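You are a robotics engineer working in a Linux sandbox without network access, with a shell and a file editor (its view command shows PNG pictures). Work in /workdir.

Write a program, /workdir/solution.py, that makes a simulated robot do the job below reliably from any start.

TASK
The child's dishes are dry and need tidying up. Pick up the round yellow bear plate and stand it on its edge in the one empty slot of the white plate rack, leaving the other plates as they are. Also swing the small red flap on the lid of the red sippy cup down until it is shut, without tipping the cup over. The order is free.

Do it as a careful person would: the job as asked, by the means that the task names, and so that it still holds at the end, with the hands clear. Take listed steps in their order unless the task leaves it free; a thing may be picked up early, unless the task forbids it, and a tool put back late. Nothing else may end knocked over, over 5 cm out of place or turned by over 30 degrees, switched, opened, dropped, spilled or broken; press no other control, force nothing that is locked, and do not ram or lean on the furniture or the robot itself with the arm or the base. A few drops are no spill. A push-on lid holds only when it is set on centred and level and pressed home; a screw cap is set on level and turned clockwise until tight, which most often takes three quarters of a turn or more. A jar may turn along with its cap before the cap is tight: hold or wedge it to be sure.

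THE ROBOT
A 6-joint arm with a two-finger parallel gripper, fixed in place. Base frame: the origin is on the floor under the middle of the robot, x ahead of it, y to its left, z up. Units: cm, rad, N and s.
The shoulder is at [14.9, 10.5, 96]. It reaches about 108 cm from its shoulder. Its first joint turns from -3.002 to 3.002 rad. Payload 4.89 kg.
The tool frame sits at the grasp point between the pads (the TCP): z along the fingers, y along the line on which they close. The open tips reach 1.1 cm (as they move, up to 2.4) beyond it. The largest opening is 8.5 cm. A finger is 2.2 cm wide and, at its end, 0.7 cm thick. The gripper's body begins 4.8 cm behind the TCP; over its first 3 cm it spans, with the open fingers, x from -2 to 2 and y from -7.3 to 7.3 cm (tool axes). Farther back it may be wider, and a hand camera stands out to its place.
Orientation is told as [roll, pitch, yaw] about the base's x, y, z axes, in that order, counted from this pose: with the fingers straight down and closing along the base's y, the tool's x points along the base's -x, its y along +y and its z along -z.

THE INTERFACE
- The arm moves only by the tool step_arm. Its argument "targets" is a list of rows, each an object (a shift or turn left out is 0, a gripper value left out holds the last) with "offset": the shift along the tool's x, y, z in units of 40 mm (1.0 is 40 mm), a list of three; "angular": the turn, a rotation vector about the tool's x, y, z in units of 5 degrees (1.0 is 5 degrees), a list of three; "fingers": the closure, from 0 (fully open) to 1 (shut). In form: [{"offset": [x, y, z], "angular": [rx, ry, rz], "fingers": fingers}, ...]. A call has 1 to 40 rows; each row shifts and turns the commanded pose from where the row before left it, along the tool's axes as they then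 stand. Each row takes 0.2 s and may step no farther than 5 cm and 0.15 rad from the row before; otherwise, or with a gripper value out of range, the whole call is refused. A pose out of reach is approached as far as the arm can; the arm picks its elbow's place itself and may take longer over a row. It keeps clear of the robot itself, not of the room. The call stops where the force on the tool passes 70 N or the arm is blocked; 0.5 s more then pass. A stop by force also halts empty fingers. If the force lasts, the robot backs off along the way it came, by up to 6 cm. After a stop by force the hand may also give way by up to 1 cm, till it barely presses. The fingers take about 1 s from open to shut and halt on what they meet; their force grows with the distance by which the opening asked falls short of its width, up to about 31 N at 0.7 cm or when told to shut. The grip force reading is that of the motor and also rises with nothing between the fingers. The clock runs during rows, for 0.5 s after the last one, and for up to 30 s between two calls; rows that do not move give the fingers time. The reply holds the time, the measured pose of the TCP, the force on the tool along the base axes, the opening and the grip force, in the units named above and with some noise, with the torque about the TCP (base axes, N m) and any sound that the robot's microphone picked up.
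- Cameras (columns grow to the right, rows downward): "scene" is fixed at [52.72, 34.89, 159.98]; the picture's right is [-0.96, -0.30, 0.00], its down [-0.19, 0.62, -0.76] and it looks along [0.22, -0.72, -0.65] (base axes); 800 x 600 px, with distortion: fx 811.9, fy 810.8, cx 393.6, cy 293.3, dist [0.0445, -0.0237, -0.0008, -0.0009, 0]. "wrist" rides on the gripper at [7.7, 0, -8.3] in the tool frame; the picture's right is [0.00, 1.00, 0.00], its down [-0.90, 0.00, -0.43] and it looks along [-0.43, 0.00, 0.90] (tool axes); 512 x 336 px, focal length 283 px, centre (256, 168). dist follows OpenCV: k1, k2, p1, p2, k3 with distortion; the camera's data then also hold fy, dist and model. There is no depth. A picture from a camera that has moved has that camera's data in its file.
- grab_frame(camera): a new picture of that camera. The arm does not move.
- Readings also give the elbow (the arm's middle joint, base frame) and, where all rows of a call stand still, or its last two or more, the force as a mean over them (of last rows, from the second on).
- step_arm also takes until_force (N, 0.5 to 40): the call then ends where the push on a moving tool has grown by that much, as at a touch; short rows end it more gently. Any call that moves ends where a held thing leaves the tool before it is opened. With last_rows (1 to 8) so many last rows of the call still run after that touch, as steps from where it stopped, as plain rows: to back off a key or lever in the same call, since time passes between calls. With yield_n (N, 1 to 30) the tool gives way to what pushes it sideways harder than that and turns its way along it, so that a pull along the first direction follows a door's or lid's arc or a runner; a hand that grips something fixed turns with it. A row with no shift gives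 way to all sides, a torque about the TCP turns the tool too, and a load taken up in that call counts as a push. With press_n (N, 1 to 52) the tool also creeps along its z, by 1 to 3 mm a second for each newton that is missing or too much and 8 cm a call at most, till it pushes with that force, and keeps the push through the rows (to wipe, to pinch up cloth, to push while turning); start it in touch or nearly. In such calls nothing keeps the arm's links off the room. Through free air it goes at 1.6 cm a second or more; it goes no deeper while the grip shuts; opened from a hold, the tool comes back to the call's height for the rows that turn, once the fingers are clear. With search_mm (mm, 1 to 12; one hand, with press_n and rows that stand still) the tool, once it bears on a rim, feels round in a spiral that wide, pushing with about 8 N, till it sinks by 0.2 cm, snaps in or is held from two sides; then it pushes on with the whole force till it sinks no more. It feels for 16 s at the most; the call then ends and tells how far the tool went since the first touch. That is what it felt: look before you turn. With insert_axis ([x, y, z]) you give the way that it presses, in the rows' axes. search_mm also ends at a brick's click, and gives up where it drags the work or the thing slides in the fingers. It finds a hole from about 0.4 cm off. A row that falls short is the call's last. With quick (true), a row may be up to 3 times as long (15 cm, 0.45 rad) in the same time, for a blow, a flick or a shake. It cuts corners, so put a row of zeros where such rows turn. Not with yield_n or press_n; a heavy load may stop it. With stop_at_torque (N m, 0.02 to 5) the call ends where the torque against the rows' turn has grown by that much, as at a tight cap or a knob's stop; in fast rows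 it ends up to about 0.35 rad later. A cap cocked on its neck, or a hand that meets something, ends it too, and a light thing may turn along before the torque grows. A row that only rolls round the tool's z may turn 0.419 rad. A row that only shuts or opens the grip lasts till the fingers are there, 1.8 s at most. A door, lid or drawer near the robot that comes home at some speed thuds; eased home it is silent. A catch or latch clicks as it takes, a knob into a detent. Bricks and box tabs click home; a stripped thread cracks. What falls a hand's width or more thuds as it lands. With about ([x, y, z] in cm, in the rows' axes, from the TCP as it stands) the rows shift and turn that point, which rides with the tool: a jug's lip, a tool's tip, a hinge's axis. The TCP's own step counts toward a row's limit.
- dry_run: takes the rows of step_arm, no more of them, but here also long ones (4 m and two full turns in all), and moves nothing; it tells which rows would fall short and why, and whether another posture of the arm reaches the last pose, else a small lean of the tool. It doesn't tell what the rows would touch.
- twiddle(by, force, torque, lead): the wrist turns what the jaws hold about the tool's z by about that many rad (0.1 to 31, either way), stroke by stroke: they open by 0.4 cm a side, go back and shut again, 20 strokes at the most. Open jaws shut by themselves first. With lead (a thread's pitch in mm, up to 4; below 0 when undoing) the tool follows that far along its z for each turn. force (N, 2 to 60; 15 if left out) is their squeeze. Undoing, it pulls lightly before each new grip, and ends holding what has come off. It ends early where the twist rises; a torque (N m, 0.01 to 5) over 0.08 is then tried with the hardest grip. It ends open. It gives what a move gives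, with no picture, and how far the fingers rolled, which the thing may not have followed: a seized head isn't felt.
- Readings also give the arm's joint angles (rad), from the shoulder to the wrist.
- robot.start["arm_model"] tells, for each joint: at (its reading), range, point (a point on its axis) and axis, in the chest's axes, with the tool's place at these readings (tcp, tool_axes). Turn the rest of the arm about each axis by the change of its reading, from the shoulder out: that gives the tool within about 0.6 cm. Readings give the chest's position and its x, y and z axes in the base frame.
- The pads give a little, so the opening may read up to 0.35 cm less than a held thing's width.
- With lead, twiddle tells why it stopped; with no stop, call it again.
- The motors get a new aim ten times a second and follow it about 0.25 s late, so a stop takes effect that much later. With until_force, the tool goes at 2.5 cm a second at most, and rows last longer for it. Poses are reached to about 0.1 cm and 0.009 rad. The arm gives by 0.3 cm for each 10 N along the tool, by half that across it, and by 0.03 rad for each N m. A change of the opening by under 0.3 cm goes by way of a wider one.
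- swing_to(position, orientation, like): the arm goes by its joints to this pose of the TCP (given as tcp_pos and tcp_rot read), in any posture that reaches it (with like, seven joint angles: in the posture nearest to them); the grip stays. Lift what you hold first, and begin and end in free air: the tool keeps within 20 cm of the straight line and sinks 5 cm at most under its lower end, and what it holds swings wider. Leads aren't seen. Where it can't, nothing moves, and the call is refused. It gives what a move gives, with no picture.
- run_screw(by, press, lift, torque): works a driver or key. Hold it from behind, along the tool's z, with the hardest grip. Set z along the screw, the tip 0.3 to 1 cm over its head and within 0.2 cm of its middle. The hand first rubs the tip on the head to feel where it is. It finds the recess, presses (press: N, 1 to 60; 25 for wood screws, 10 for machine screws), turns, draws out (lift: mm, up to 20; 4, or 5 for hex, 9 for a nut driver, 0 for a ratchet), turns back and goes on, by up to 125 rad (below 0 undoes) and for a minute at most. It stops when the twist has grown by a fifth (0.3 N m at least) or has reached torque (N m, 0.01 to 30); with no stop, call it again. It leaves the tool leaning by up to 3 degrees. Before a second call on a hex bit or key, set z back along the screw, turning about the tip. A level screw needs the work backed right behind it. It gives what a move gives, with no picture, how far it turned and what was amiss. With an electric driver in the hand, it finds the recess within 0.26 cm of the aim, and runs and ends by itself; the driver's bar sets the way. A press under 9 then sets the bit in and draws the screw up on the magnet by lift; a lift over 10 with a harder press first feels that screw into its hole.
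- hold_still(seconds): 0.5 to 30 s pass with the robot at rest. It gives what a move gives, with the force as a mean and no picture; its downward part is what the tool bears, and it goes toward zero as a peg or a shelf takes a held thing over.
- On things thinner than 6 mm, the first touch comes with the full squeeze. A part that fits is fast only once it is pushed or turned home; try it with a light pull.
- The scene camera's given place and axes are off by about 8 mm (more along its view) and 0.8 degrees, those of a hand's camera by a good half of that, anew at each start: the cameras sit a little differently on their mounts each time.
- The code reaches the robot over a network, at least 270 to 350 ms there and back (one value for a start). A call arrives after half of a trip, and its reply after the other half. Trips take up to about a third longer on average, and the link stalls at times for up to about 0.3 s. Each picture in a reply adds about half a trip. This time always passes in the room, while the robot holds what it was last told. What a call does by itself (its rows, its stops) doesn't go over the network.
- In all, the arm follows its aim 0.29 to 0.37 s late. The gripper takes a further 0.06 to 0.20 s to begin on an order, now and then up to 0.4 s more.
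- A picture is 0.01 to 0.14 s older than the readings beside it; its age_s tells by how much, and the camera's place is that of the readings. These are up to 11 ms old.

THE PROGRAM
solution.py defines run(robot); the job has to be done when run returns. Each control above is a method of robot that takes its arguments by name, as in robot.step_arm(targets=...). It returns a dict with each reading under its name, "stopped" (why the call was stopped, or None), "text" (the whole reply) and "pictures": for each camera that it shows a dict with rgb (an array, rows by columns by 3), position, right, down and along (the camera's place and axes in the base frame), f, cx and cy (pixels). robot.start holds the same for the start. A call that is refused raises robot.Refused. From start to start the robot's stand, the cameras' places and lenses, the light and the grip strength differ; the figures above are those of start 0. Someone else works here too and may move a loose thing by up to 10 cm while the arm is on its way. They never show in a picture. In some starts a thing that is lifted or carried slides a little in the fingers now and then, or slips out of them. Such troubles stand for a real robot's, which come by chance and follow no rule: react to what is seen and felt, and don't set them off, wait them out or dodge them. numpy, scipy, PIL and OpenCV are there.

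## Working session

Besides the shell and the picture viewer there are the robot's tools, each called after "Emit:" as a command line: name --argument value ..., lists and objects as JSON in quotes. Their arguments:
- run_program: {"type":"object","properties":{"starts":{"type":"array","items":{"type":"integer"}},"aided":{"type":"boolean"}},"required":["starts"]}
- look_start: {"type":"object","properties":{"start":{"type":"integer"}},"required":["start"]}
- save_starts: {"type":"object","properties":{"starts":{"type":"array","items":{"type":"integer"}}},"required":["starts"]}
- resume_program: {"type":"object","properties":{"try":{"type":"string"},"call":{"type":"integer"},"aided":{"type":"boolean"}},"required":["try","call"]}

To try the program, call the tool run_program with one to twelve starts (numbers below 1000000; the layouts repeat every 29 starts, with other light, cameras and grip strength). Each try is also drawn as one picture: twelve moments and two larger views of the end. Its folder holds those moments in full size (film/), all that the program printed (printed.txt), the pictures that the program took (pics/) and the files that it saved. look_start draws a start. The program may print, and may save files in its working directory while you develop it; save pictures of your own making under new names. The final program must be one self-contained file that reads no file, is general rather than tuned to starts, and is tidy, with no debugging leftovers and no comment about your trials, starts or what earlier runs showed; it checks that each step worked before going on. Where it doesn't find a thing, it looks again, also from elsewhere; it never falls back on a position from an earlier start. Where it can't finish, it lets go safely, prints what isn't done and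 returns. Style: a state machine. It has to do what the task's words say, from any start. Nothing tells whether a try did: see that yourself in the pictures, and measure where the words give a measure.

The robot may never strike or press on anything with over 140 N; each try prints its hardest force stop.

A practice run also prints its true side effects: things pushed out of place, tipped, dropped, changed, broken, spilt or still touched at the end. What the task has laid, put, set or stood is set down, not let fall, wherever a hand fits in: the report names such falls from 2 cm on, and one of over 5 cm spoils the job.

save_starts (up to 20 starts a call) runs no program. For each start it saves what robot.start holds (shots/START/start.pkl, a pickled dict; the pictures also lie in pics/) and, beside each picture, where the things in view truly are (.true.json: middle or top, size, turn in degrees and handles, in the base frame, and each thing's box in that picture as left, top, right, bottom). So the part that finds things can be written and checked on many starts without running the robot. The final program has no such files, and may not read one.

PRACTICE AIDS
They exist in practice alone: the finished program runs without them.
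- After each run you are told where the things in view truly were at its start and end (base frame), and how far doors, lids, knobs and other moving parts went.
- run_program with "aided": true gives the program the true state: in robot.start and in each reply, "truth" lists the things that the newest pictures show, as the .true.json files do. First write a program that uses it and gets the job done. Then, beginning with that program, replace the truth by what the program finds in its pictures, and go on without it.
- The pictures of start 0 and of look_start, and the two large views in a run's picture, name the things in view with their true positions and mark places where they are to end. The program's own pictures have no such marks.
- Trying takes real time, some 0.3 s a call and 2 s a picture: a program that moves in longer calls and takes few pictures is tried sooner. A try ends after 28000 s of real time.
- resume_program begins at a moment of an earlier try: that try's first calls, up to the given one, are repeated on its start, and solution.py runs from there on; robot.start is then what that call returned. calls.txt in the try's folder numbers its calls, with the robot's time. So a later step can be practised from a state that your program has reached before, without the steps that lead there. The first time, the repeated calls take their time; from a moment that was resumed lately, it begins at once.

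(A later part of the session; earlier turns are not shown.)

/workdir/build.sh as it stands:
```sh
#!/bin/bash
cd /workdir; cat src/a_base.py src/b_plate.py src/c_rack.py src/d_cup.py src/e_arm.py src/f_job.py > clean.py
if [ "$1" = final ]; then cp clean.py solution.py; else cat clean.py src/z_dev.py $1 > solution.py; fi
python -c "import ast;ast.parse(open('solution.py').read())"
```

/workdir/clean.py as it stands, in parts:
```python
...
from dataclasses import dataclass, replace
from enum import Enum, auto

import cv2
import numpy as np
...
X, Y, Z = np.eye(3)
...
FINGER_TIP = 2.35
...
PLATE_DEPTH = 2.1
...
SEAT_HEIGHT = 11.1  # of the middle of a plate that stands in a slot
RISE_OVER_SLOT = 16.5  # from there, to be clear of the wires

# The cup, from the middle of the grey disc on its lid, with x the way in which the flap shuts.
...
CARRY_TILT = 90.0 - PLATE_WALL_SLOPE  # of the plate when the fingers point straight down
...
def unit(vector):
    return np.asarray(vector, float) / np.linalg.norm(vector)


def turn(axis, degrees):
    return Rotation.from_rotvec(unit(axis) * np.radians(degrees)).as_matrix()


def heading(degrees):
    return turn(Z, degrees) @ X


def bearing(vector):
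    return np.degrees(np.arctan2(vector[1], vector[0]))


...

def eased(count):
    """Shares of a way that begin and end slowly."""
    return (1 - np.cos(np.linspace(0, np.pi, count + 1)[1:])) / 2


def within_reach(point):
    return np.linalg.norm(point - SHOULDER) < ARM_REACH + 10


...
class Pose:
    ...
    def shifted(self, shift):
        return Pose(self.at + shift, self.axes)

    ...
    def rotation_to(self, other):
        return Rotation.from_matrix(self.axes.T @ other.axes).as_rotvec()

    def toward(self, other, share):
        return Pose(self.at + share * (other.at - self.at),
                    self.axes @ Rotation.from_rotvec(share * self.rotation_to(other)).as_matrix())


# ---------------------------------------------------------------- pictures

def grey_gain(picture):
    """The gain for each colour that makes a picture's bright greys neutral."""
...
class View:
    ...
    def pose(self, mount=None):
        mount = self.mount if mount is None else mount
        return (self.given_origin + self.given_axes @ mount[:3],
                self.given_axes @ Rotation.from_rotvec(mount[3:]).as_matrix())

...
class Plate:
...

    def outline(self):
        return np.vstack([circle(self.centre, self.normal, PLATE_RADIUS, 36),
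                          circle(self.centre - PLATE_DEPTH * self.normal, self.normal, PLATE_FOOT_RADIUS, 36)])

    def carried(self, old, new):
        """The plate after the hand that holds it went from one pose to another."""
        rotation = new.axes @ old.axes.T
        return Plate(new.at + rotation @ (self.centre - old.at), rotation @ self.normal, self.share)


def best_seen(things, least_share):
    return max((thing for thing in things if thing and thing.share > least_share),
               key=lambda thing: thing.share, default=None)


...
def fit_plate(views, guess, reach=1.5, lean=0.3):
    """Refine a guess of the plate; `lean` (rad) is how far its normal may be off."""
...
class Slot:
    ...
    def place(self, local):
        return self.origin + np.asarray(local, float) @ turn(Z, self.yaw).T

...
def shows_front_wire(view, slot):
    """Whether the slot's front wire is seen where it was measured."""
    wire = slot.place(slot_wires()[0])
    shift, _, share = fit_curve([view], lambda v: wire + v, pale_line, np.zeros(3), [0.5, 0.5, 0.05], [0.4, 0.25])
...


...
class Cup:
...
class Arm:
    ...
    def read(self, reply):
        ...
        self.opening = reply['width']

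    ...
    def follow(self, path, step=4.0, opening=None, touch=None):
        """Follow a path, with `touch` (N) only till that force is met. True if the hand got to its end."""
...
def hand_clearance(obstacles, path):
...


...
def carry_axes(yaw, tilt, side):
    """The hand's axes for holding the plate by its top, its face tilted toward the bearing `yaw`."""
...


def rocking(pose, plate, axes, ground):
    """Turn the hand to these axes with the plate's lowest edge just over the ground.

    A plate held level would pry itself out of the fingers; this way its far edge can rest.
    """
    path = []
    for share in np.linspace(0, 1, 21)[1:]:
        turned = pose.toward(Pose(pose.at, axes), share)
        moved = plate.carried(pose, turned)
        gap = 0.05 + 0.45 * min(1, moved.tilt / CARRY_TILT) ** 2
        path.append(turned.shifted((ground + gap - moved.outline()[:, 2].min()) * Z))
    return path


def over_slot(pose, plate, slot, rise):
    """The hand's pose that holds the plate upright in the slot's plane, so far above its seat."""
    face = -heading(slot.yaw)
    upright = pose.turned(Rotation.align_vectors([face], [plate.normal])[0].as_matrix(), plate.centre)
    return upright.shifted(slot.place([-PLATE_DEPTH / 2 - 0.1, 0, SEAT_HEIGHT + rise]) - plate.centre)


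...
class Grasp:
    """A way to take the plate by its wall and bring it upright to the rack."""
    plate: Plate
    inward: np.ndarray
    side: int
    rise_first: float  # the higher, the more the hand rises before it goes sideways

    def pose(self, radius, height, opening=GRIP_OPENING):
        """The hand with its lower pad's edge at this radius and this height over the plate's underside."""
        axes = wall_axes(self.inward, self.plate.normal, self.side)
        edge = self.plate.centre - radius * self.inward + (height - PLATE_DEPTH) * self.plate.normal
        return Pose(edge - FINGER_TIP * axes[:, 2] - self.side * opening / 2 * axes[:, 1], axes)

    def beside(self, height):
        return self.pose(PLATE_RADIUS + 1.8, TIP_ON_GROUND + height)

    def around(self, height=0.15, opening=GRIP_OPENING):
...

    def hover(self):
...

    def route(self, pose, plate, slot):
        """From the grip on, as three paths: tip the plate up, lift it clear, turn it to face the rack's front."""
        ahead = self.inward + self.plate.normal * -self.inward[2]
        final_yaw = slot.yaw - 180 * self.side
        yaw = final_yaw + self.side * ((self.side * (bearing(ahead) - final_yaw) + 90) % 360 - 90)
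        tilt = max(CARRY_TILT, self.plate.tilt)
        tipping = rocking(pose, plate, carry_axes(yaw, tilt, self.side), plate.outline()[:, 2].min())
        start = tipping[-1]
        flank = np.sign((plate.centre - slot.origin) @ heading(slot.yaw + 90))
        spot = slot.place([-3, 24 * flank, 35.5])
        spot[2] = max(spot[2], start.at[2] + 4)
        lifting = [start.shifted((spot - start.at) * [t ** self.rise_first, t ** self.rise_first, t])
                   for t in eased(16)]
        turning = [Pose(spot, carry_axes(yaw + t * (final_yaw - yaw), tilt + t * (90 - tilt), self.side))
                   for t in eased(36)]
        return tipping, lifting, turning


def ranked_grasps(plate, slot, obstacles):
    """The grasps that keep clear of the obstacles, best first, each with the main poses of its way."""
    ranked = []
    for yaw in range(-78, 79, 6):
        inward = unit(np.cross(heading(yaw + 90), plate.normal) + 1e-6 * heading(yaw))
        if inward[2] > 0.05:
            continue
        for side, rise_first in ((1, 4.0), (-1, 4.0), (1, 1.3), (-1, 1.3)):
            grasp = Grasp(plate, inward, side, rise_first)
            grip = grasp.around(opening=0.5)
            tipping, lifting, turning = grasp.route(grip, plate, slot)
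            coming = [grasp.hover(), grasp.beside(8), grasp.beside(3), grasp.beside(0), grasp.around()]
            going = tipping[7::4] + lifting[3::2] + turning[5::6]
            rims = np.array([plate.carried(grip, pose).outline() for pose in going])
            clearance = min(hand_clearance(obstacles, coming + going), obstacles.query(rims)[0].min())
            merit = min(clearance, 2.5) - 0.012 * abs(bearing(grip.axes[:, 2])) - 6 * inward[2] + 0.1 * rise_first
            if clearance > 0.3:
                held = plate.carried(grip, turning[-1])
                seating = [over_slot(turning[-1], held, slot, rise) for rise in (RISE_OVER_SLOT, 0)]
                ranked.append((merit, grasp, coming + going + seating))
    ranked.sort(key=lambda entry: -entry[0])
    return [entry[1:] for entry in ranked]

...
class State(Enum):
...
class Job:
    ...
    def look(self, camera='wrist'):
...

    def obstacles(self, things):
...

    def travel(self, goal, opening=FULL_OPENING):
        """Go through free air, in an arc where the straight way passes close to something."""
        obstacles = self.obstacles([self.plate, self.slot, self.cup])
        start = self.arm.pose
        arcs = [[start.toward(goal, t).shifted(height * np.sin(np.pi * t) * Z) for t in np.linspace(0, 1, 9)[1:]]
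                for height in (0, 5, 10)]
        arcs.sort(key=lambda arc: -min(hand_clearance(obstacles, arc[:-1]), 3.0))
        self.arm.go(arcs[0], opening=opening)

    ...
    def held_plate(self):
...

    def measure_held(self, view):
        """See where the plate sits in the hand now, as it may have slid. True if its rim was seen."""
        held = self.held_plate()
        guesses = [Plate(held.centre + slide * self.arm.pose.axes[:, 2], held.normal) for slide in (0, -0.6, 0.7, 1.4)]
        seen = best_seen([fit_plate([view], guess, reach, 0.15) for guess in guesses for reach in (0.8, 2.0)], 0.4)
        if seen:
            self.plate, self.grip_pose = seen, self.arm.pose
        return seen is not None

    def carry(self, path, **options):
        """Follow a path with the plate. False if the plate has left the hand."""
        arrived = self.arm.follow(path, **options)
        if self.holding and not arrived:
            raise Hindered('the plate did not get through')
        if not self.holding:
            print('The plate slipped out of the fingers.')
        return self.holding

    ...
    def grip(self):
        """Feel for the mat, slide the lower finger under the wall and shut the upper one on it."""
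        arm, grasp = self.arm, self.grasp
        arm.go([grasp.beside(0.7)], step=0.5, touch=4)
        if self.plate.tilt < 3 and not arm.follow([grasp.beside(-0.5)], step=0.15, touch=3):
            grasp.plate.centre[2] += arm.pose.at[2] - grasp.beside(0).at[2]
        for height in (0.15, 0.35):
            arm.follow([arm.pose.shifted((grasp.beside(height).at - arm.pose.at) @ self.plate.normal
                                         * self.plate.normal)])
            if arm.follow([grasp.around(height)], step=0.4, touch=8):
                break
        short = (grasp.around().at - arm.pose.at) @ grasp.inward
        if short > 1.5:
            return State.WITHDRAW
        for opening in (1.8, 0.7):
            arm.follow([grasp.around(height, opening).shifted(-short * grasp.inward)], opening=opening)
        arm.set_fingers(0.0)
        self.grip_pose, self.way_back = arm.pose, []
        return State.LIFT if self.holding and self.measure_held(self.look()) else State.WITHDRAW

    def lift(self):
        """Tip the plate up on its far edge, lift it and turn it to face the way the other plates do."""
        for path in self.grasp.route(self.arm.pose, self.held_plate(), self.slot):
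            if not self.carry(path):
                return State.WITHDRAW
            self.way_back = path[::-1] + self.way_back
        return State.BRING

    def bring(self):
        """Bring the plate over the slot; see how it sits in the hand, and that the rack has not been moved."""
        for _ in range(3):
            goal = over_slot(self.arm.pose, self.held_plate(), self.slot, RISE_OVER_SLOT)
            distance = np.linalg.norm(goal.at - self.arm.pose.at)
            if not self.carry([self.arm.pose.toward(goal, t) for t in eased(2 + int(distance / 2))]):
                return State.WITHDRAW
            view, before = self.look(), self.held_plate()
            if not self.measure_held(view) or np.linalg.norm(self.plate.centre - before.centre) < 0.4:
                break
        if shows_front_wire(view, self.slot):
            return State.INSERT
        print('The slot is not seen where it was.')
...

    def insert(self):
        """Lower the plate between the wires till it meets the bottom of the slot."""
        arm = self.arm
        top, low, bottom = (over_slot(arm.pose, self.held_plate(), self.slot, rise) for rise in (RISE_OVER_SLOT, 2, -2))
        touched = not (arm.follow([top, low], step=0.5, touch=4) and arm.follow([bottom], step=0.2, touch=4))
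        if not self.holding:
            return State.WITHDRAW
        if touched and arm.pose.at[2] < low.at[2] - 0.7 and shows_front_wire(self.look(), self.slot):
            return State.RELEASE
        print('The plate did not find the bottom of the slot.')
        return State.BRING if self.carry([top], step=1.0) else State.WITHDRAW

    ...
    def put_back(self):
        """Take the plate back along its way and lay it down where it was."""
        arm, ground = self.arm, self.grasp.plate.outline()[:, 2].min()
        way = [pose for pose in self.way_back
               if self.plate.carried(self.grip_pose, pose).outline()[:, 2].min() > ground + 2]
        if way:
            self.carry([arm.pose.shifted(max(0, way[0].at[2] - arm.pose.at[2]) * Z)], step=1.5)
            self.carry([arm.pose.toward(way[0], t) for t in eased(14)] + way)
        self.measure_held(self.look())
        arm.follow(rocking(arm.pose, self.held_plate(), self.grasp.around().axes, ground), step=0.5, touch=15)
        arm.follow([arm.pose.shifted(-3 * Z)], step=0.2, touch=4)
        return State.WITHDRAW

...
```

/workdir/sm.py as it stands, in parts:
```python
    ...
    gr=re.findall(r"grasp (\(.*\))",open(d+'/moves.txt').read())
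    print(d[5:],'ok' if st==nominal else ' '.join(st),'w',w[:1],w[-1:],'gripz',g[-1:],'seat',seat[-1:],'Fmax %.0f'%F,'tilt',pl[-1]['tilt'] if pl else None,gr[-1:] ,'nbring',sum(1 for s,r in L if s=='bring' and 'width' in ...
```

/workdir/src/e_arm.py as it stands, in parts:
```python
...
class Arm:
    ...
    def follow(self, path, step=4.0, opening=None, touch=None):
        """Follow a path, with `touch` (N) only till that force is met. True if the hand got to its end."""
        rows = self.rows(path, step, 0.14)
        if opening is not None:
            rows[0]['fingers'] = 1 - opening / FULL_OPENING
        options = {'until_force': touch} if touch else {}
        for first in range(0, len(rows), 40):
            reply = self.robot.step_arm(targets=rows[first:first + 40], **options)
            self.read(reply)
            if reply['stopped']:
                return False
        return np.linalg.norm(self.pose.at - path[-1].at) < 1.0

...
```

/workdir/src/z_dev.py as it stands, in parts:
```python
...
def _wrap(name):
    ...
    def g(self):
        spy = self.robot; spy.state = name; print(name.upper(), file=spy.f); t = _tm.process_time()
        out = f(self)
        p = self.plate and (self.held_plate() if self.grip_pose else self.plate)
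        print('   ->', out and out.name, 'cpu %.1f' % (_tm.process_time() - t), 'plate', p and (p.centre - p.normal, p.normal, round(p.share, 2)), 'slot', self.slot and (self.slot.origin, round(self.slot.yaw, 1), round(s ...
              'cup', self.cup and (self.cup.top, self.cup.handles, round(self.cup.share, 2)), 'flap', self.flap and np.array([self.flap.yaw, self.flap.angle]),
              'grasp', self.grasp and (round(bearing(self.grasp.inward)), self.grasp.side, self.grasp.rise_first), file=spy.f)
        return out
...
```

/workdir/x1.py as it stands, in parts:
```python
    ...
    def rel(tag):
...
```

```bash
cd /workdir && python - <<'E'
def sub(path, old, new):
    s=open(path).read(); assert s.count(old)==1,(path,old[:50],s.count(old)); open(path,'w').write(s.replace(old,new))
def between(path, a, b, new):
    s=open(path).read(); i=s.index(a); j=s.index(b,i) if b else len(s); open(path,'w').write(s[:i]+new+s[j:])
A='src/a_base.py'; E='src/e_arm.py'; F='src/f_job.py'
sub(A,"RISE_OVER_SLOT = 16.5  # from there, to be clear of the wires\n","RISE_OVER_SLOT = 14.5  # from there, to be clear of the wires\nROOM_TO_TURN = 18.5  # from the slot's middle sideways, for a plate to turn clear of the others\n")
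between(A,'def eased(count)','def within_reach','''def ease(share, begin=0.0, end=1.0):
    """How far a move has come that starts and stops gently between two shares of the time."""
    return (1 - np.cos(np.pi * np.clip((share - begin) / (end - begin), 0, 1))) / 2


def moments(count):
    return np.linspace(0, 1, count + 1)[1:]


''')
sub(A,'''                    self.axes @ Rotation.from_rotvec(share * self.rotation_to(other)).as_matrix())
''','''                    self.axes @ Rotation.from_rotvec(share * self.rotation_to(other)).as_matrix())

    def gently_to(self, other):
        count = 2 + int(np.linalg.norm(other.at - self.at) / 2 + 10 * np.linalg.norm(self.rotation_to(other)))
        return [self.toward(other, ease(t)) for t in moments(count)]
''')
sub(E,"for share in np.linspace(0, 1, 21)[1:]:","for share in moments(20):")
sub(E,"slot.place([-PLATE_DEPTH / 2 - 0.1, 0, SEAT_HEIGHT + rise]) - plate.centre)","slot.rim_centre(rise) - plate.centre)")
sub('src/c_rack.py','''    def outline(self):
''','''    def rim_centre(self, rise, aside=0.0):
        """Where to hold an upright plate's rim: a little to the front, as a plate that slides goes back."""
        return self.place([-PLATE_DEPTH / 2 - 0.25, aside, SEAT_HEIGHT + rise])

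    def outline(self):
''')
sub(E,"    rise_first: float  # the higher, the more the hand rises before it goes sideways\n","    rise: float  # how far above its seat the plate is turned\n")
between(E,'    def route(self',None,'''    def route(self, pose, plate, slot):
        """From the grip on, as two paths: tip the plate up; lift it beside the rack, turning it like the others."""
        final_yaw = slot.yaw - 180 * self.side
        yaw = final_yaw + self.side * ((self.side * (bearing(self.inward) - final_yaw) + 90) % 360 - 90)
        tilt = max(CARRY_TILT, self.plate.tilt)
        ground = plate.outline()[:, 2].min()
        tipping = rocking(pose, plate, carry_axes(yaw, tilt, self.side), ground)
        start = plate.carried(pose, tipping[-1]).centre
        in_hand = (plate.centre - pose.at) @ pose.axes
        step_up = max(0, slot.origin[2] - ground) * Z
        lifting = tipping[-1].gently_to(tipping[-1].shifted(step_up)) if step_up[2] > 1 else []
        flank = np.sign((plate.centre - slot.origin) @ heading(slot.yaw + 90))
        way = slot.rim_centre(self.rise, flank * ROOM_TO_TURN) - start - step_up
        for t in moments(40):
            over, up, turned = ease(t, 0.1, 0.5), ease(t, 0, 0.4), ease(t, 0.2, 1)
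            axes = carry_axes(yaw + turned * (final_yaw - yaw), tilt + turned * (90 - tilt), self.side)
            lifting.append(Pose(start + step_up + way * [over, over, up] - axes @ in_hand, axes))
        return tipping, lifting


def ranked_grasps(plate, slot, obstacles):
    """The grasps that keep clear of the obstacles, best first, each with the main poses of its way."""
    ranked = []
    for yaw, side, rise in product(range(-78, 79, 6), (1, -1), (12, 17)):
        grasp = Grasp(plate, unit(np.cross(heading(yaw + 90), plate.normal) + 1e-6 * heading(yaw)), side, rise)
        if grasp.inward[2] > 0.05:
            continue
        grip = grasp.around(opening=0.5)
        tipping, lifting = grasp.route(grip, plate, slot)
        coming = [grasp.hover(), grasp.beside(8), grasp.beside(3), grasp.beside(0), grasp.around()]
        going = tipping[7::4] + lifting[::-3][::-1]
        rims = np.array([plate.carried(grip, pose).outline() for pose in going])
        clearance = min(hand_clearance(obstacles, coming + going), obstacles.query(rims)[0].min())
        merit = min(clearance, 2.5) - 0.012 * abs(bearing(grip.axes[:, 2])) - 6 * grasp.inward[2] - 0.05 * rise
        if clearance > 0.3:
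            held = plate.carried(grip, lifting[-1])
            seating = [over_slot(lifting[-1], held, slot, height) for height in (RISE_OVER_SLOT, 0)]
            ranked.append((merit, grasp, coming + going + seating))
    ranked.sort(key=lambda entry: -entry[0])
    return [entry[1:] for entry in ranked]
''')
sub(A,"from enum import Enum, auto\n","from enum import Enum, auto\nfrom itertools import product\n")
sub(F,"for t in np.linspace(0, 1, 9)[1:]]","for t in moments(8)]")
between(F,'    def measure_held(self','    def carry(self','''    def measure_held(self):
        """See where the plate sits in the hand now, as it may have slid or swung. True if its rim was seen."""
        view, held, along = self.look(), self.held_plate(), self.arm.pose.axes[:, 2]
        tips = self.arm.pose.at + FINGER_TIP * along
        guesses = []
        for slide, swing in ((0, 0), (-0.6, 0), (0.7, 0), (1.4, 0), (1.4, 8), (1.4, 16), (0, -8), (0, -16)):
            rotation = turn(np.cross(held.centre - tips, along), swing)
            guesses.append(Plate(tips + rotation @ (held.centre + slide * along - tips), rotation @ held.normal))
        seen = best_seen([fit_plate([view], guess, reach, 0.15) for guess in guesses for reach in (0.8, 2.0)], 0.4)
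        if seen:
            self.plate, self.grip_pose = seen, self.arm.pose
        return seen is not None

''')
sub(F,"self.holding and self.measure_held(self.look()) else","self.holding and self.measure_held() else")
between(F,'    def lift(self','    def insert(self','''    def lift(self):
        """Tip the plate up on its far edge, lift it and turn it to face the way the other plates do."""
        for path in self.grasp.route(self.arm.pose, self.held_plate(), self.slot):
            if not self.carry(path):
                return State.WITHDRAW
            self.way_back = path[::-1] + self.way_back
        return State.BRING if self.measure_held() else State.PUT_BACK

    def bring(self):
        """Bring the plate over the slot, and see that the rack has not been moved."""
        arm = self.arm
        if not self.carry(arm.pose.gently_to(over_slot(arm.pose, self.held_plate(), self.slot, RISE_OVER_SLOT))):
            return State.WITHDRAW
        if shows_front_wire(self.look(), self.slot):
            return State.INSERT if self.measure_held() else State.PUT_BACK
        print('The slot is not seen where it was.')
        self.slot = None
        return State.PUT_BACK

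''')
sub(F,"[arm.pose.toward(way[0], t) for t in eased(14)] + way)","arm.pose.gently_to(way[0]) + way)")
sub(F,"        self.measure_held(self.look())\n        arm.follow(rocking","        self.measure_held()\n        arm.follow(rocking")
sub('src/z_dev.py','self.grasp.rise_first','self.grasp.rise')
E
grep -n "eased\|measure_held\|rise_first" src/*; ./build.sh; cat > tmp/h2.py <<'E'
exec(open('/workdir/clean.py').read())
import time
np.set_printoptions(precision=2,suppress=True,linewidth=170)
slot=Slot(np.array([74.7,-35.9,88.05]),0); cup=Cup(np.array([76.8,-2.6,98.7]),94)
pl=Plate(np.array([88.7,-16.1,91.0]),Z.copy())
ob=cKDTree(np.vstack([slot.outline(),cup.outline()]))
t=time.time(); R=ranked_grasps(pl,slot,ob); print(time.time()-t,len(R))
for g,path in R[:8]:
    grip=g.around(opening=.5); tip,lift=g.route(grip,pl,slot)
    cl=[round(float(ob.query(pl.carried(grip,p).outline())[0].min()),1) for p in tip[7::4]+lift[::3]]
    cs=np.array([pl.carried(grip,p).centre for p in lift])
    print(round(bearing(g.inward)),g.side,g.rise,'hand',round(hand_clearance(ob,path[:-2]),1),'rim',cl,'len',np.linalg.norm(np.diff(cs,axis=0),axis=1).sum().round(1),'maxrot',max(np.linalg.norm(a.rotation_to(b)) for a,b in zip(lift,lift[1:])).round(3))
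print(np.array([p.at for p in lift[::3]]))
E
python tmp/h2.py
```

```text
src/f_job.py:106:    def measure_held(self):
src/f_job.py:221:        return State.LIFT if self.holding and self.measure_held() else State.WITHDRAW
src/f_job.py:229:        return State.BRING if self.measure_held() else State.PUT_BACK
src/f_job.py:237:            return State.INSERT if self.measure_held() else State.PUT_BACK
src/f_job.py:286:        self.measure_held()
1.3616306781768799 12
-6 1 12 hand 2.0 rim [2.2, 1.8, 1.6, 1.9, 1.9, 1.3, 1.4, 2.0, 3.2, 3.7, 5.3, 6.1, 5.9, 4.7, 3.7, 4.1, 4.9, 5.3] len 21.2 maxrot 0.153
0 1 12 hand 2.2 rim [2.0, 1.4, 1.2, 1.4, 1.3, 0.9, 1.0, 2.1, 3.3, 3.6, 5.2, 6.1, 6.0, 4.8, 3.7, 4.0, 4.9, 5.3] len 21.2 maxrot 0.158
-6 1 17 hand 2.0 rim [2.2, 1.8, 1.6, 1.9, 1.8, 1.2, 1.6, 3.9, 5.8, 6.3, 7.2, 7.7, 7.7, 7.1, 6.5, 6.7, 7.2, 7.4] len 25.4 maxrot 0.153
0 1 17 hand 2.2 rim [2.0, 1.4, 1.2, 1.4, 1.3, 0.9, 1.5, 3.9, 5.8, 6.2, 7.1, 7.8, 7.8, 7.2, 6.6, 6.7, 7.2, 7.4] len 25.4 maxrot 0.158
-12 1 12 hand 0.7 rim [2.3, 2.2, 2.1, 2.1, 2.1, 2.0, 1.8, 2.2, 3.0, 3.9, 5.4, 6.0, 5.7, 4.6, 3.7, 4.1, 5.0, 5.3] len 21.3 maxrot 0.148
12 -1 12 hand 2.3 rim [1.8, 1.1, 0.5, 0.5, 0.5, 0.6, 1.0, 2.3, 4.4, 5.9, 7.0, 7.6, 7.6, 7.5, 7.5, 6.2, 5.6, 5.3] len 21.2 maxrot 0.148
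-12 1 17 hand 0.7 rim [2.3, 2.2, 2.1, 2.1, 2.1, 1.7, 1.9, 3.7, 5.9, 6.3, 7.2, 7.7, 7.6, 7.0, 6.5, 6.7, 7.2, 7.4] len 25.5 maxrot 0.148
6 1 17 hand 0.6 rim [2.0, 1.2, 1.0, 0.7, 0.6, 0.7, 1.4, 3.9, 5.8, 6.3, 7.1, 7.8, 7.9, 7.3, 6.6, 6.7, 7.2, 7.4] len 25.4 maxrot 0.163
[[ 80.27 -16.99 103.05]
 [ 80.27 -16.99 105.76]
 [ 79.23 -17.07 110.82]
 [ 76.5  -17.12 116.56]
 [ 73.18 -16.55 121.19]
 [ 70.77 -15.53 123.17]
 [ 70.5  -14.56 123.56]
 [ 72.19 -14.26 123.94]
 [ 73.67 -14.91 124.25]
 [ 74.29 -16.01 124.47]
 [ 74.13 -16.91 124.59]
 [ 73.66 -17.33 124.63]
 [ 73.28 -17.41 124.63]
 [ 73.14 -17.4  124.63]]
```

```bash
cd /workdir && sed -i 's/rows = self.rows(path, step, 0.14)/rows = self.rows(path, step, 0.148)/; s/ease(t, 0, 0.4), ease(t, 0.2, 1)/ease(t, 0, 0.4), ease(t, 0.15, 1)/' src/e_arm.py && python - <<'E'
s=open('/workdir/sm.py').read()
s=s.replace("    print(d[5:]","""    rel=[];pose=None
    from scipy.spatial.transform import Rotation
    for s,r in L:
        if 'tcp_pos' in r: pose=(np.array(r['tcp_pos']),Rotation.from_euler('xyz',r['tcp_rot']).as_matrix()@np.diag([-1.,1,-1]))
        if s in('grip','lift','bring','insert') and 'wrist' in r.get('pictures',{}):
            t=[t for t in r.get('truth',[]) if t['name']=='yellow bear plate']
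            rel.append(round(float(((np.array(t[0]['centre'])-pose[0])@pose[1])[2]),1) if t else None)
    print(d[5:]""").replace("'w',w[:1],w[-1:],'gripz',g[-1:],","'rel',rel,").replace(",'nbring',sum(1 for s,r in L if s=='bring' and 'width' in r)","")
open('/workdir/sm.py','w').write(s)
E
./build.sh && python tmp/h2.py | head -4
```

```text
1.3401801586151123 12
-6 1 12 hand 2.0 rim [2.2, 1.8, 1.6, 1.9, 1.9, 1.3, 1.4, 2.0, 2.8, 4.0, 5.7, 6.1, 5.6, 4.4, 3.6, 4.2, 5.0, 5.3] len 21.2 maxrot 0.144
0 1 12 hand 2.2 rim [2.0, 1.4, 1.2, 1.4, 1.3, 0.9, 1.0, 1.8, 2.9, 3.9, 5.7, 6.2, 5.7, 4.6, 3.6, 4.1, 5.0, 5.3] len 21.2 maxrot 0.149
-6 1 17 hand 2.0 rim [2.2, 1.8, 1.6, 1.9, 1.8, 1.2, 1.6, 3.7, 5.6, 6.4, 7.4, 7.9, 7.6, 6.9, 6.5, 6.8, 7.2, 7.4] len 25.4 maxrot 0.144
```

Emit:
run_program --starts '[30,19,28,31,32,33]' --aided true

```text
start 30: the program ran to its end; ended at 131 s after 60 calls; force stops 0; side effects: none; picture: runs/016_start30/film.png
truly, at the start (base frame, cm): yellow bear plate middle [94.0, -11.0, 89.9], turned -90.0 degrees; sippy cup flap middle [81.6, 2.4, 100.1], turned to 110.0 degrees (shut 0.0, open 120.0)
truly, at the end (base frame, cm): yellow bear plate middle [80.2, -30.9, 98.8], turned 90.0 degrees; front plate rack slot top [79.7, -30.9, 89.7], turned -90.0 degrees; sippy cup flap middle [80.2, 2.2, 99.3], turned to -0.0 degrees (shut 0.0, open 120.0); sippy cup lid middle [81.8, 2.4, 95.1], turned -86.0 degrees; red sippy cup middle [81.8, 2.4, 93.2], turned -86.0 degrees; tap spout middle [98.5, 19.1, 116.5], turned to 0.0 degrees (shut -35.0, open 75.0); drying rack rod middle [87.3, 4.6, 88.4], turned to -0.0 degrees (shut -60.0, open 75.0); drying rack rod middle [87.3, 6.4, 88.4], turned to 0.0 degrees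 (shut -60.0, open 75.0); drying rack rod middle [87.3, 2.7, 88.4], turned to 0.0 degrees (shut -60.0, open 75.0); drying rack rod middle [87.3, 8.3, 88.4], turned to -0.0 degrees (shut -60.0, open 75.0); drying rack rod middle [87.3, 0.8, 88.4], turned to 0.0 degrees (shut -60.0, open 75.0); drying rack rod middle [87.3, 10.1, 88.4], turned to 0.0 degrees (shut -60.0, open 75.0); drying rack rod middle [87.3, -1.0, 88.4], turned to -0.0 degrees (shut -60.0, open 75.0); drying rack rod middle [87.3, -2.9, 88.4], turned to 0.0 degrees (shut -60.0, open 75.0); drying rack rod middle [87.3, -4.7, 88.4], turned to -0.0 degrees (shut -60.0, open 75.0); roll-up drying rack middle [87.3, -6.6, 88.4], turned -90.0 degrees
truly, parts that move: sippy cup flap turns from 0 (shut) to 120 (open) degrees: 110 at the start, -0 to 110 on the way, -0 at the end; middle clip jaw turns from 0 (shut) to 28 (open) degrees: -0 at the start, -0 to -0 on the way, -0 at the end; drying rack rod turns from -60 (shut) to 75 (open) degrees: 0 at the start, 0 to 0 on the way, 0 at the end; drying rack rod turns from -60 (shut) to 75 (open) degrees: -0 at the start, -0 to -0 on the way, -0 at the end; drying rack rod turns from -60 (shut) to 75 (open) degrees: -0 at the start, -0 to -0 on the way, -0 at the end; drying rack rod turns from -60 (shut) to 75 (open) degrees: 0 at the start, 0 to 0 on the way, 0 at the end; drying rack rod turns from -60 (shut) to 75 (open) degrees: -0 at the start, -0.1 to -0 on the way, -0 at the end; drying rack rod turns from -60 (shut) to 75 (open) degrees: 0 at the start, 0 to 0 on the way, -0 at the end
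Done: the yellow plate stands in the rack and the sippy cup's flap is shut.

start 19: the program ran to its end; ended at 126 s after 60 calls; force stops 0; side effects: none; picture: runs/016_start19/film.png
truly, at the start (base frame, cm): 
truly, at the end (base frame, cm): yellow bear plate middle [80.2, -30.9, 98.8], turned 90.0 degrees; front plate rack slot top [79.7, -30.9, 89.7], turned -90.0 degrees; sippy cup flap middle [80.2, 2.2, 99.3], turned to -0.0 degrees (shut 0.0, open 120.0); sippy cup lid middle [81.8, 2.4, 95.1], turned -86.0 degrees; red sippy cup middle [81.8, 2.4, 93.2], turned -86.0 degrees; drying rack rod middle [87.3, 4.6, 88.4], turned to -0.0 degrees (shut -60.0, open 75.0); drying rack rod middle [87.3, 6.4, 88.4], turned to -0.0 degrees (shut -60.0, open 75.0); drying rack rod middle [87.3, 2.7, 88.4], turned to 0.0 degrees (shut -60.0, open 75.0); drying rack rod middle [87.3, 8.3, 88.4], turned to 0.0 degrees (shut -60.0, open 75.0); drying rack rod middle [87.3, 0.8, 88.4], turned to -0.0 degrees (shut -60.0, open 75.0); drying rack rod middle [87.3, 10.1, 88.4], turned to -0.0 degrees (shut -60.0, open 75.0); drying rack rod middle [87.3, -1.0, 88.4], turned to 0.0 degrees (shut -60.0, open 75.0); drying rack rod middle [87.3, -2.9, 88.4], turned to -0.0 degrees (shut -60.0, open 75.0); drying rack rod middle [87.3, -4.7, 88.4], turned to -0.0 degrees (shut -60.0, open 75.0); roll-up drying rack middle [87.3, -6.6, 88.4], turned -90.0 degrees; drying rack rod middle [87.3, -8.4, 88.4], turned to 0.0 degrees (shut -60.0, open 75.0)
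truly, parts that move: sippy cup flap turns from 0 (shut) to 120 (open) degrees: 110 at the start, -0 to 110 on the way, -0 at the end; drying rack rod turns from -60 (shut) to 75 (open) degrees: -0 at the start, -0 to -0 on the way, -0 at the end; drying rack rod turns from -60 (shut) to 75 (open) degrees: 0 at the start, 0 to 0 on the way, 0 at the end; drying rack rod turns from -60 (shut) to 75 (open) degrees: 0 at the start, 0 to 0 on the way, 0 at the end; drying rack rod turns from -60 (shut) to 75 (open) degrees: -0 at the start, -0 to -0 on the way, 0 at the end; drying rack rod turns from -60 (shut) to 75 (open) degrees: -0 at the start, -0.1 to -0 on the way, -0 at the end; drying rack rod turns from -60 (shut) to 75 (open) degrees: 0 at the start, 0 to 0.1 on the way, -0 at the end; drying rack rod turns from -60 (shut) to 75 (open) degrees: 0 at the start, 0 to 0 on the way, -0 at the end
Done: the yellow plate stands in the rack and the sippy cup's flap is shut.

start 28: the program ran to its end; ended at 125 s after 60 calls; force stops 0; side effects: none; picture: runs/016_start28/film.png
truly, at the start (base frame, cm): yellow bear plate middle [84.0, -11.0, 89.9], turned -90.0 degrees; front plate rack slot top [69.7, -30.9, 89.7], turned -90.0 degrees; sippy cup flap middle [71.6, 2.4, 100.1], turned to 110.0 degrees (shut 0.0, open 120.0); sippy cup lid middle [71.8, 2.4, 95.1], turned -86.0 degrees; red sippy cup middle [71.8, 2.4, 93.2], turned -86.0 degrees; tap spout middle [88.5, 19.2, 116.5], turned to 0.0 degrees (shut -35.0, open 75.0); drying rack rod middle [77.3, 10.1, 88.4], turned to 0.0 degrees (shut -60.0, open 75.0); drying rack rod middle [77.3, 8.3, 88.4], turned to -0.0 degrees (shut -60.0, open 75.0); drying rack rod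 middle [77.3, 6.4, 88.4], turned to 0.0 degrees (shut -60.0, open 75.0)
truly, at the end (base frame, cm): yellow bear plate middle [70.1, -30.9, 98.8], turned 90.0 degrees; front plate rack slot top [69.7, -30.9, 89.7], turned -90.0 degrees; sippy cup flap middle [70.2, 2.3, 99.3], turned to -0.0 degrees (shut 0.0, open 120.0); sippy cup lid middle [71.8, 2.4, 95.1], turned -86.0 degrees; red sippy cup middle [71.8, 2.4, 93.2], turned -86.0 degrees; tap spout middle [88.5, 19.2, 116.5], turned to 0.0 degrees (shut -35.0, open 75.0); drying rack rod middle [77.3, 6.4, 88.4], turned to -0.0 degrees (shut -60.0, open 75.0); drying rack rod middle [77.3, 4.6, 88.4], turned to -0.0 degrees (shut -60.0, open 75.0); drying rack rod middle [77.3, 8.3, 88.4], turned to -0.0 degrees (shut -60.0, open 75.0); drying rack rod middle [77.3, 2.7, 88.4], turned to 0.0 degrees (shut -60.0, open 75.0); drying rack rod middle [77.3, 10.1, 88.4], turned to -0.0 degrees (shut -60.0, open 75.0); drying rack rod middle [77.3, 0.9, 88.4], turned to -0.0 degrees (shut -60.0, open 75.0); drying rack rod middle [77.3, -1.0, 88.4], turned to 0.0 degrees (shut -60.0, open 75.0); drying rack rod middle [77.3, -2.9, 88.4], turned to 0.0 degrees (shut -60.0, open 75.0); drying rack rod middle [77.3, -4.7, 88.4], turned to -0.0 degrees (shut -60.0, open 75.0); roll-up drying rack middle [77.3, -6.6, 88.4], turned -90.0 degrees
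truly, parts that move: sippy cup flap turns from 0 (shut) to 120 (open) degrees: 110 at the start, -0 to 110 on the way, -0 at the end; tap spout turns from -35 (shut) to 75 (open) degrees: 0 at the start, 0 to 0 on the way, 0 at the end; drying rack rod turns from -60 (shut) to 75 (open) degrees: 0 at the start, 0 to 0 on the way, -0 at the end; drying rack rod turns from -60 (shut) to 75 (open) degrees: -0 at the start, -0 to -0 on the way, -0 at the end; drying rack rod turns from -60 (shut) to 75 (open) degrees: 0 at the start, 0 to 0 on the way, -0 at the end; middle clip jaw turns from 0 (shut) to 28 (open) degrees: -0 at the start, -0 to -0 on the way, -0 at the end; drying rack rod turns from -60 (shut) to 75 (open) degrees: 0 at the start, 0 to 0 on the way, 0 at the end; drying rack rod turns from -60 (shut) to 75 (open) degrees: -0 at the start, -0 to -0 on the way, 0 at the end
Done: the yellow plate stands in the rack and the sippy cup's flap is shut.

start 31: the program ran to its end; ended at 129 s after 60 calls; force stops 0; side effects: none; picture: runs/016_start31/film.png
truly, at the start (base frame, cm): yellow bear plate middle [84.0, -11.0, 89.9], turned -90.0 degrees; front plate rack slot top [69.7, -30.9, 89.7], turned -90.0 degrees; sippy cup flap middle [71.6, 2.4, 100.1], turned to 110.0 degrees (shut 0.0, open 120.0); sippy cup lid middle [71.8, 2.4, 95.1], turned -86.0 degrees; red sippy cup middle [71.8, 2.4, 93.2], turned -86.0 degrees; drying rack rod middle [77.3, 2.7, 88.4], turned to -0.0 degrees (shut -60.0, open 75.0); drying rack rod middle [77.3, 0.8, 88.4], turned to 0.0 degrees (shut -60.0, open 75.0); drying rack rod middle [77.3, 4.6, 88.4], turned to 0.0 degrees (shut -60.0, open 75.0); drying rack rod middle [77.3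, -1.0, 88.4], turned to -0.0 degrees (shut -60.0, open 75.0); drying rack rod middle [77.3, 6.4, 88.4], turned to 0.0 degrees (shut -60.0, open 75.0); drying rack rod middle [77.3, -2.9, 88.4], turned to 0.0 degrees (shut -60.0, open 75.0); drying rack rod middle [77.3, 8.3, 88.4], turned to -0.0 degrees (shut -60.0, open 75.0); drying rack rod middle [77.3, -4.7, 88.4], turned to 0.0 degrees (shut -60.0, open 75.0); drying rack rod middle [77.3, 10.1, 88.4], turned to 0.0 degrees (shut -60.0, open 75.0); roll-up drying rack middle [77.3, -6.6, 88.4], turned -90.0 degrees; drying rack rod middle [77.3, -8.4, 88.4], turned to -0.0 degrees (shut -60.0, open 75.0)
truly, at the end (base frame, cm): yellow bear plate middle [70.1, -30.9, 98.9], turned 91.0 degrees; front plate rack slot top [69.7, -30.9, 89.7], turned -90.0 degrees; sippy cup flap middle [70.2, 2.2, 99.3], turned to -0.0 degrees (shut 0.0, open 120.0); sippy cup lid middle [71.8, 2.4, 95.1], turned -86.0 degrees; red sippy cup middle [71.8, 2.4, 93.2], turned -86.0 degrees; tap spout middle [88.5, 19.1, 116.5], turned to 0.0 degrees (shut -35.0, open 75.0); drying rack rod middle [77.3, 6.4, 88.4], turned to 0.0 degrees (shut -60.0, open 75.0); drying rack rod middle [77.3, 4.6, 88.4], turned to -0.0 degrees (shut -60.0, open 75.0); drying rack rod middle [77.3, 8.3, 88.4], turned to -0.0 degrees (shut -60.0, open 75.0); drying rack rod middle [77.3, 2.7, 88.4], turned to 0.0 degrees (shut -60.0, open 75.0); drying rack rod middle [77.3, 10.1, 88.4], turned to 0.0 degrees (shut -60.0, open 75.0); drying rack rod middle [77.3, 0.8, 88.4], turned to 0.0 degrees (shut -60.0, open 75.0); drying rack rod middle [77.3, -1.0, 88.4], turned to -0.0 degrees (shut -60.0, open 75.0); drying rack rod middle [77.3, -2.9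, 88.4], turned to 0.0 degrees (shut -60.0, open 75.0); drying rack rod middle [77.3, -4.7, 88.4], turned to -0.0 degrees (shut -60.0, open 75.0); roll-up drying rack middle [77.3, -6.6, 88.4], turned -90.0 degrees
truly, parts that move: sippy cup flap turns from 0 (shut) to 120 (open) degrees: 110 at the start, -0 to 110 on the way, -0 at the end; drying rack rod turns from -60 (shut) to 75 (open) degrees: -0 at the start, -0 to -0 on the way, 0 at the end; drying rack rod turns from -60 (shut) to 75 (open) degrees: 0 at the start, 0 to 0 on the way, 0 at the end; drying rack rod turns from -60 (shut) to 75 (open) degrees: 0 at the start, 0 to 0 on the way, -0 at the end; drying rack rod turns from -60 (shut) to 75 (open) degrees: -0 at the start, -0 to -0 on the way, -0 at the end; drying rack rod turns from -60 (shut) to 75 (open) degrees: 0 at the start, 0 to 0 on the way, 0 at the end; drying rack rod turns from -60 (shut) to 75 (open) degrees: 0 at the start, 0 to 0 on the way, 0 at the end; drying rack rod turns from -60 (shut) to 75 (open) degrees: -0 at the start, -0 to -0 on the way, -0 at the end
Done: the yellow plate stands in the rack and the sippy cup's flap is shut.

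start 32: the program ran to its end; ended at 127 s after 60 calls; force stops 0; side effects: none; picture: runs/016_start32/film.png
truly, at the start (base frame, cm): 
truly, at the end (base frame, cm): yellow bear plate middle [75.1, -35.9, 98.8], turned 90.0 degrees; front plate rack slot top [74.7, -35.9, 89.7], turned -90.0 degrees; sippy cup flap middle [75.2, -2.8, 99.3], turned to -0.0 degrees (shut 0.0, open 120.0); sippy cup lid middle [76.8, -2.6, 95.1], turned -86.0 degrees; red sippy cup middle [76.8, -2.6, 93.2], turned -86.0 degrees; drying rack rod middle [82.3, -0.4, 88.4], turned to 0.0 degrees (shut -60.0, open 75.0); drying rack rod middle [82.3, 1.4, 88.4], turned to -0.0 degrees (shut -60.0, open 75.0); drying rack rod middle [82.3, -2.3, 88.4], turned to 0.0 degrees (shut -60.0, open 75.0); drying rack rod middle [82.3, 3.3, 88.4], turned to -0.0 degrees (shut -60.0, open 75.0); drying rack rod middle [82.3, -4.2, 88.4], turned to 0.0 degrees (shut -60.0, open 75.0); drying rack rod middle [82.3, 5.1, 88.4], turned to 0.0 degrees (shut -60.0, open 75.0); drying rack rod middle [82.3, -6.0, 88.4], turned to -0.0 degrees (shut -60.0, open 75.0); drying rack rod middle [82.3, -7.9, 88.4], turned to 0.0 degrees (shut -60.0, open 75.0); drying rack rod middle [82.3, -9.7, 88.4], turned to -0.0 degrees (shut -60.0, open 75.0); roll-up drying rack middle [82.3, -11.6, 88.4], turned -90.0 degrees; drying rack rod middle [82.3, -13.4, 88.4], turned to 0.0 degrees (shut -60.0, open 75.0)
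truly, parts that move: sippy cup flap turns from 0 (shut) to 120 (open) degrees: 110 at the start, -0 to 110 on the way, -0 at the end; drying rack rod turns from -60 (shut) to 75 (open) degrees: -0 at the start, -0.1 to -0 on the way, -0 at the end; drying rack rod turns from -60 (shut) to 75 (open) degrees: 0 at the start, 0 to 0 on the way, 0 at the end; drying rack rod turns from -60 (shut) to 75 (open) degrees: 0 at the start, 0 to 0.1 on the way, -0 at the end; drying rack rod turns from -60 (shut) to 75 (open) degrees: -0 at the start, -0 to -0 on the way, -0 at the end; drying rack rod turns from -60 (shut) to 75 (open) degrees: 0 at the start, 0 to 0 on the way, 0 at the end; drying rack rod turns from -60 (shut) to 75 (open) degrees: 0 at the start, 0 to 0 on the way, 0 at the end; drying rack rod turns from -60 (shut) to 75 (open) degrees: -0 at the start, -0 to -0 on the way, -0 at the end
Done: the yellow plate stands in the rack and the sippy cup's flap is shut.

start 33: the program ran to its end; ended at 152 s after 75 calls; force stops 0; side effects: none; picture: runs/016_start33/film.png
truly, at the start (base frame, cm): yellow bear plate middle [94.0, -11.0, 89.9], turned -90.0 degrees; sippy cup flap middle [81.6, 2.4, 100.1], turned to 110.0 degrees (shut 0.0, open 120.0); sippy cup lid middle [81.8, 2.4, 95.1], turned -86.0 degrees; red sippy cup middle [81.8, 2.4, 93.2], turned -86.0 degrees
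truly, at the end (base frame, cm): yellow bear plate middle [79.8, -30.9, 98.7], turned 90.0 degrees; front plate rack slot top [79.7, -30.9, 89.7], turned -90.0 degrees; sippy cup flap middle [80.2, 2.3, 99.3], turned to -0.0 degrees (shut 0.0, open 120.0); sippy cup lid middle [81.8, 2.4, 95.1], turned -86.0 degrees; red sippy cup middle [81.8, 2.4, 93.2], turned -86.0 degrees; tap spout middle [98.5, 19.2, 116.5], turned to 0.0 degrees (shut -35.0, open 75.0); drying rack rod middle [87.3, 4.6, 88.4], turned to -0.0 degrees (shut -60.0, open 75.0); drying rack rod middle [87.3, 6.4, 88.4], turned to 0.0 degrees (shut -60.0, open 75.0); drying rack rod middle [87.3, 2.7, 88.4], turned to 0.0 degrees (shut -60.0, open 75.0); drying rack rod middle [87.3, 8.3, 88.4], turned to -0.0 degrees (shut -60.0, open 75.0); drying rack rod middle [87.3, 0.9, 88.4], turned to 0.0 degrees (shut -60.0, open 75.0); drying rack rod middle [87.3, 10.1, 88.4], turned to 0.0 degrees (shut -60.0, open 75.0); drying rack rod middle [87.3, -1.0, 88.4], turned to -0.0 degrees (shut -60.0, open 75.0); drying rack rod middle [87.3, -2.9, 88.4], turned to 0.0 degrees (shut -60.0, open 75.0); drying rack rod middle [87.3, -4.7, 88.4], turned to -0.0 degrees (shut -60.0, open 75.0); roll-up drying rack middle [87.3, -6.6, 88.4], turned -90.0 degrees
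truly, parts that move: sippy cup flap turns from 0 (shut) to 120 (open) degrees: 110 at the start, -0 to 110 on the way, -0 at the end; drying rack rod turns from -60 (shut) to 75 (open) degrees: -0 at the start, -0 to -0 on the way, -0 at the end; drying rack rod turns from -60 (shut) to 75 (open) degrees: 0 at the start, -0.1 to 0 on the way, 0 at the end; drying rack rod turns from -60 (shut) to 75 (open) degrees: 0 at the start, 0 to 0 on the way, 0 at the end; drying rack rod turns from -60 (shut) to 75 (open) degrees: -0 at the start, -0 to -0 on the way, -0 at the end; drying rack rod turns from -60 (shut) to 75 (open) degrees: 0 at the start, 0 to 0 on the way, 0 at the end; drying rack rod turns from -60 (shut) to 75 (open) degrees: 0 at the start, 0 to 0 on the way, 0 at the end; drying rack rod turns from -60 (shut) to 75 (open) degrees: -0 at the start, -0 to -0 on the way, 0 at the end
There is no clear way to take the plate as it lies.
Done: the yellow plate stands in the rack and the sippy cup's flap is shut.
```

```bash
cd /workdir; ls; ls runs | tail -30; wc -l src/*; cat build.sh; python sm.py 016
```

```text
ba.py
build.sh
cal0.py
clean.py
data.py
e1.py
e2.py
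e3.py
e4.py
e5.py
e6.py
e7.py
kin.py
lib.py
mk.sh
moves.txt
pics
runs
shots
sm.py
solution.py
src
start0
tmp
tools.py
tv.py
x1.py
010_start17
010_start8
010_start9
011_start2
012_start12
012_start39
013_start12
013_start20
013_start39
014_start18
014_start19
014_start21
014_start22
014_start23
014_start24
014_start25
014_start26
014_start27
014_start28
014_start29
014_start30
015_start12
015_start28
015_start30
016_start19
016_start28
016_start30
016_start31
016_start32
016_start33
  260 src/a_base.py
   98 src/b_plate.py
   85 src/c_rack.py
   97 src/d_cup.py
  169 src/e_arm.py
  351 src/f_job.py
   42 src/z_dev.py
 1102 total
#!/bin/bash
cd /workdir; cat src/a_base.py src/b_plate.py src/c_rack.py src/d_cup.py src/e_arm.py src/f_job.py > clean.py
if [ "$1" = final ]; then cp clean.py solution.py; else cat clean.py src/z_dev.py $1 > solution.py; fi
python -c "import ast;ast.parse(open('solution.py').read())"
016_start19 ok rel [8.0, 8.6, None, None, None] seat [109.24] Fmax 4 tilt 86 ['(-6, 1, 12)'] []
016_start28 ok rel [8.0, 8.1, None, None, None] seat [108.64] Fmax 4 tilt 84 ['(-6, 1, 12)'] []
016_start30 ok rel [8.1, 8.2, None, None, None] seat [109.52] Fmax 4 tilt 86 ['(-6, 1, 12)'] []
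016_start31 ok rel [8.4, 8.5, None, None, None] seat [108.94] Fmax 4 tilt 84 ['(-12, 1, 12)'] []
016_start32 ok rel [8.1, 8.2, None, None, None] seat [108.73] Fmax 4 tilt 85 ['(-6, 1, 12)'] []
016_start33 SURVEY MEASURE_SLOT PLAN_GRASP APPROACH GRIP LIFT BRING INSERT WITHDRAW SURVEY MEASURE_SLOT PLAN_GRASP SURVEY CHECK_PLATE CHECK_FLAP CHECK_FLAP SHUT_FLAP CHECK_FLAP FINISH rel [8.3, 9.3, None, None] seat [111.26] Fmax 6 tilt 80 ['(-6, 1, 12)'] []
```

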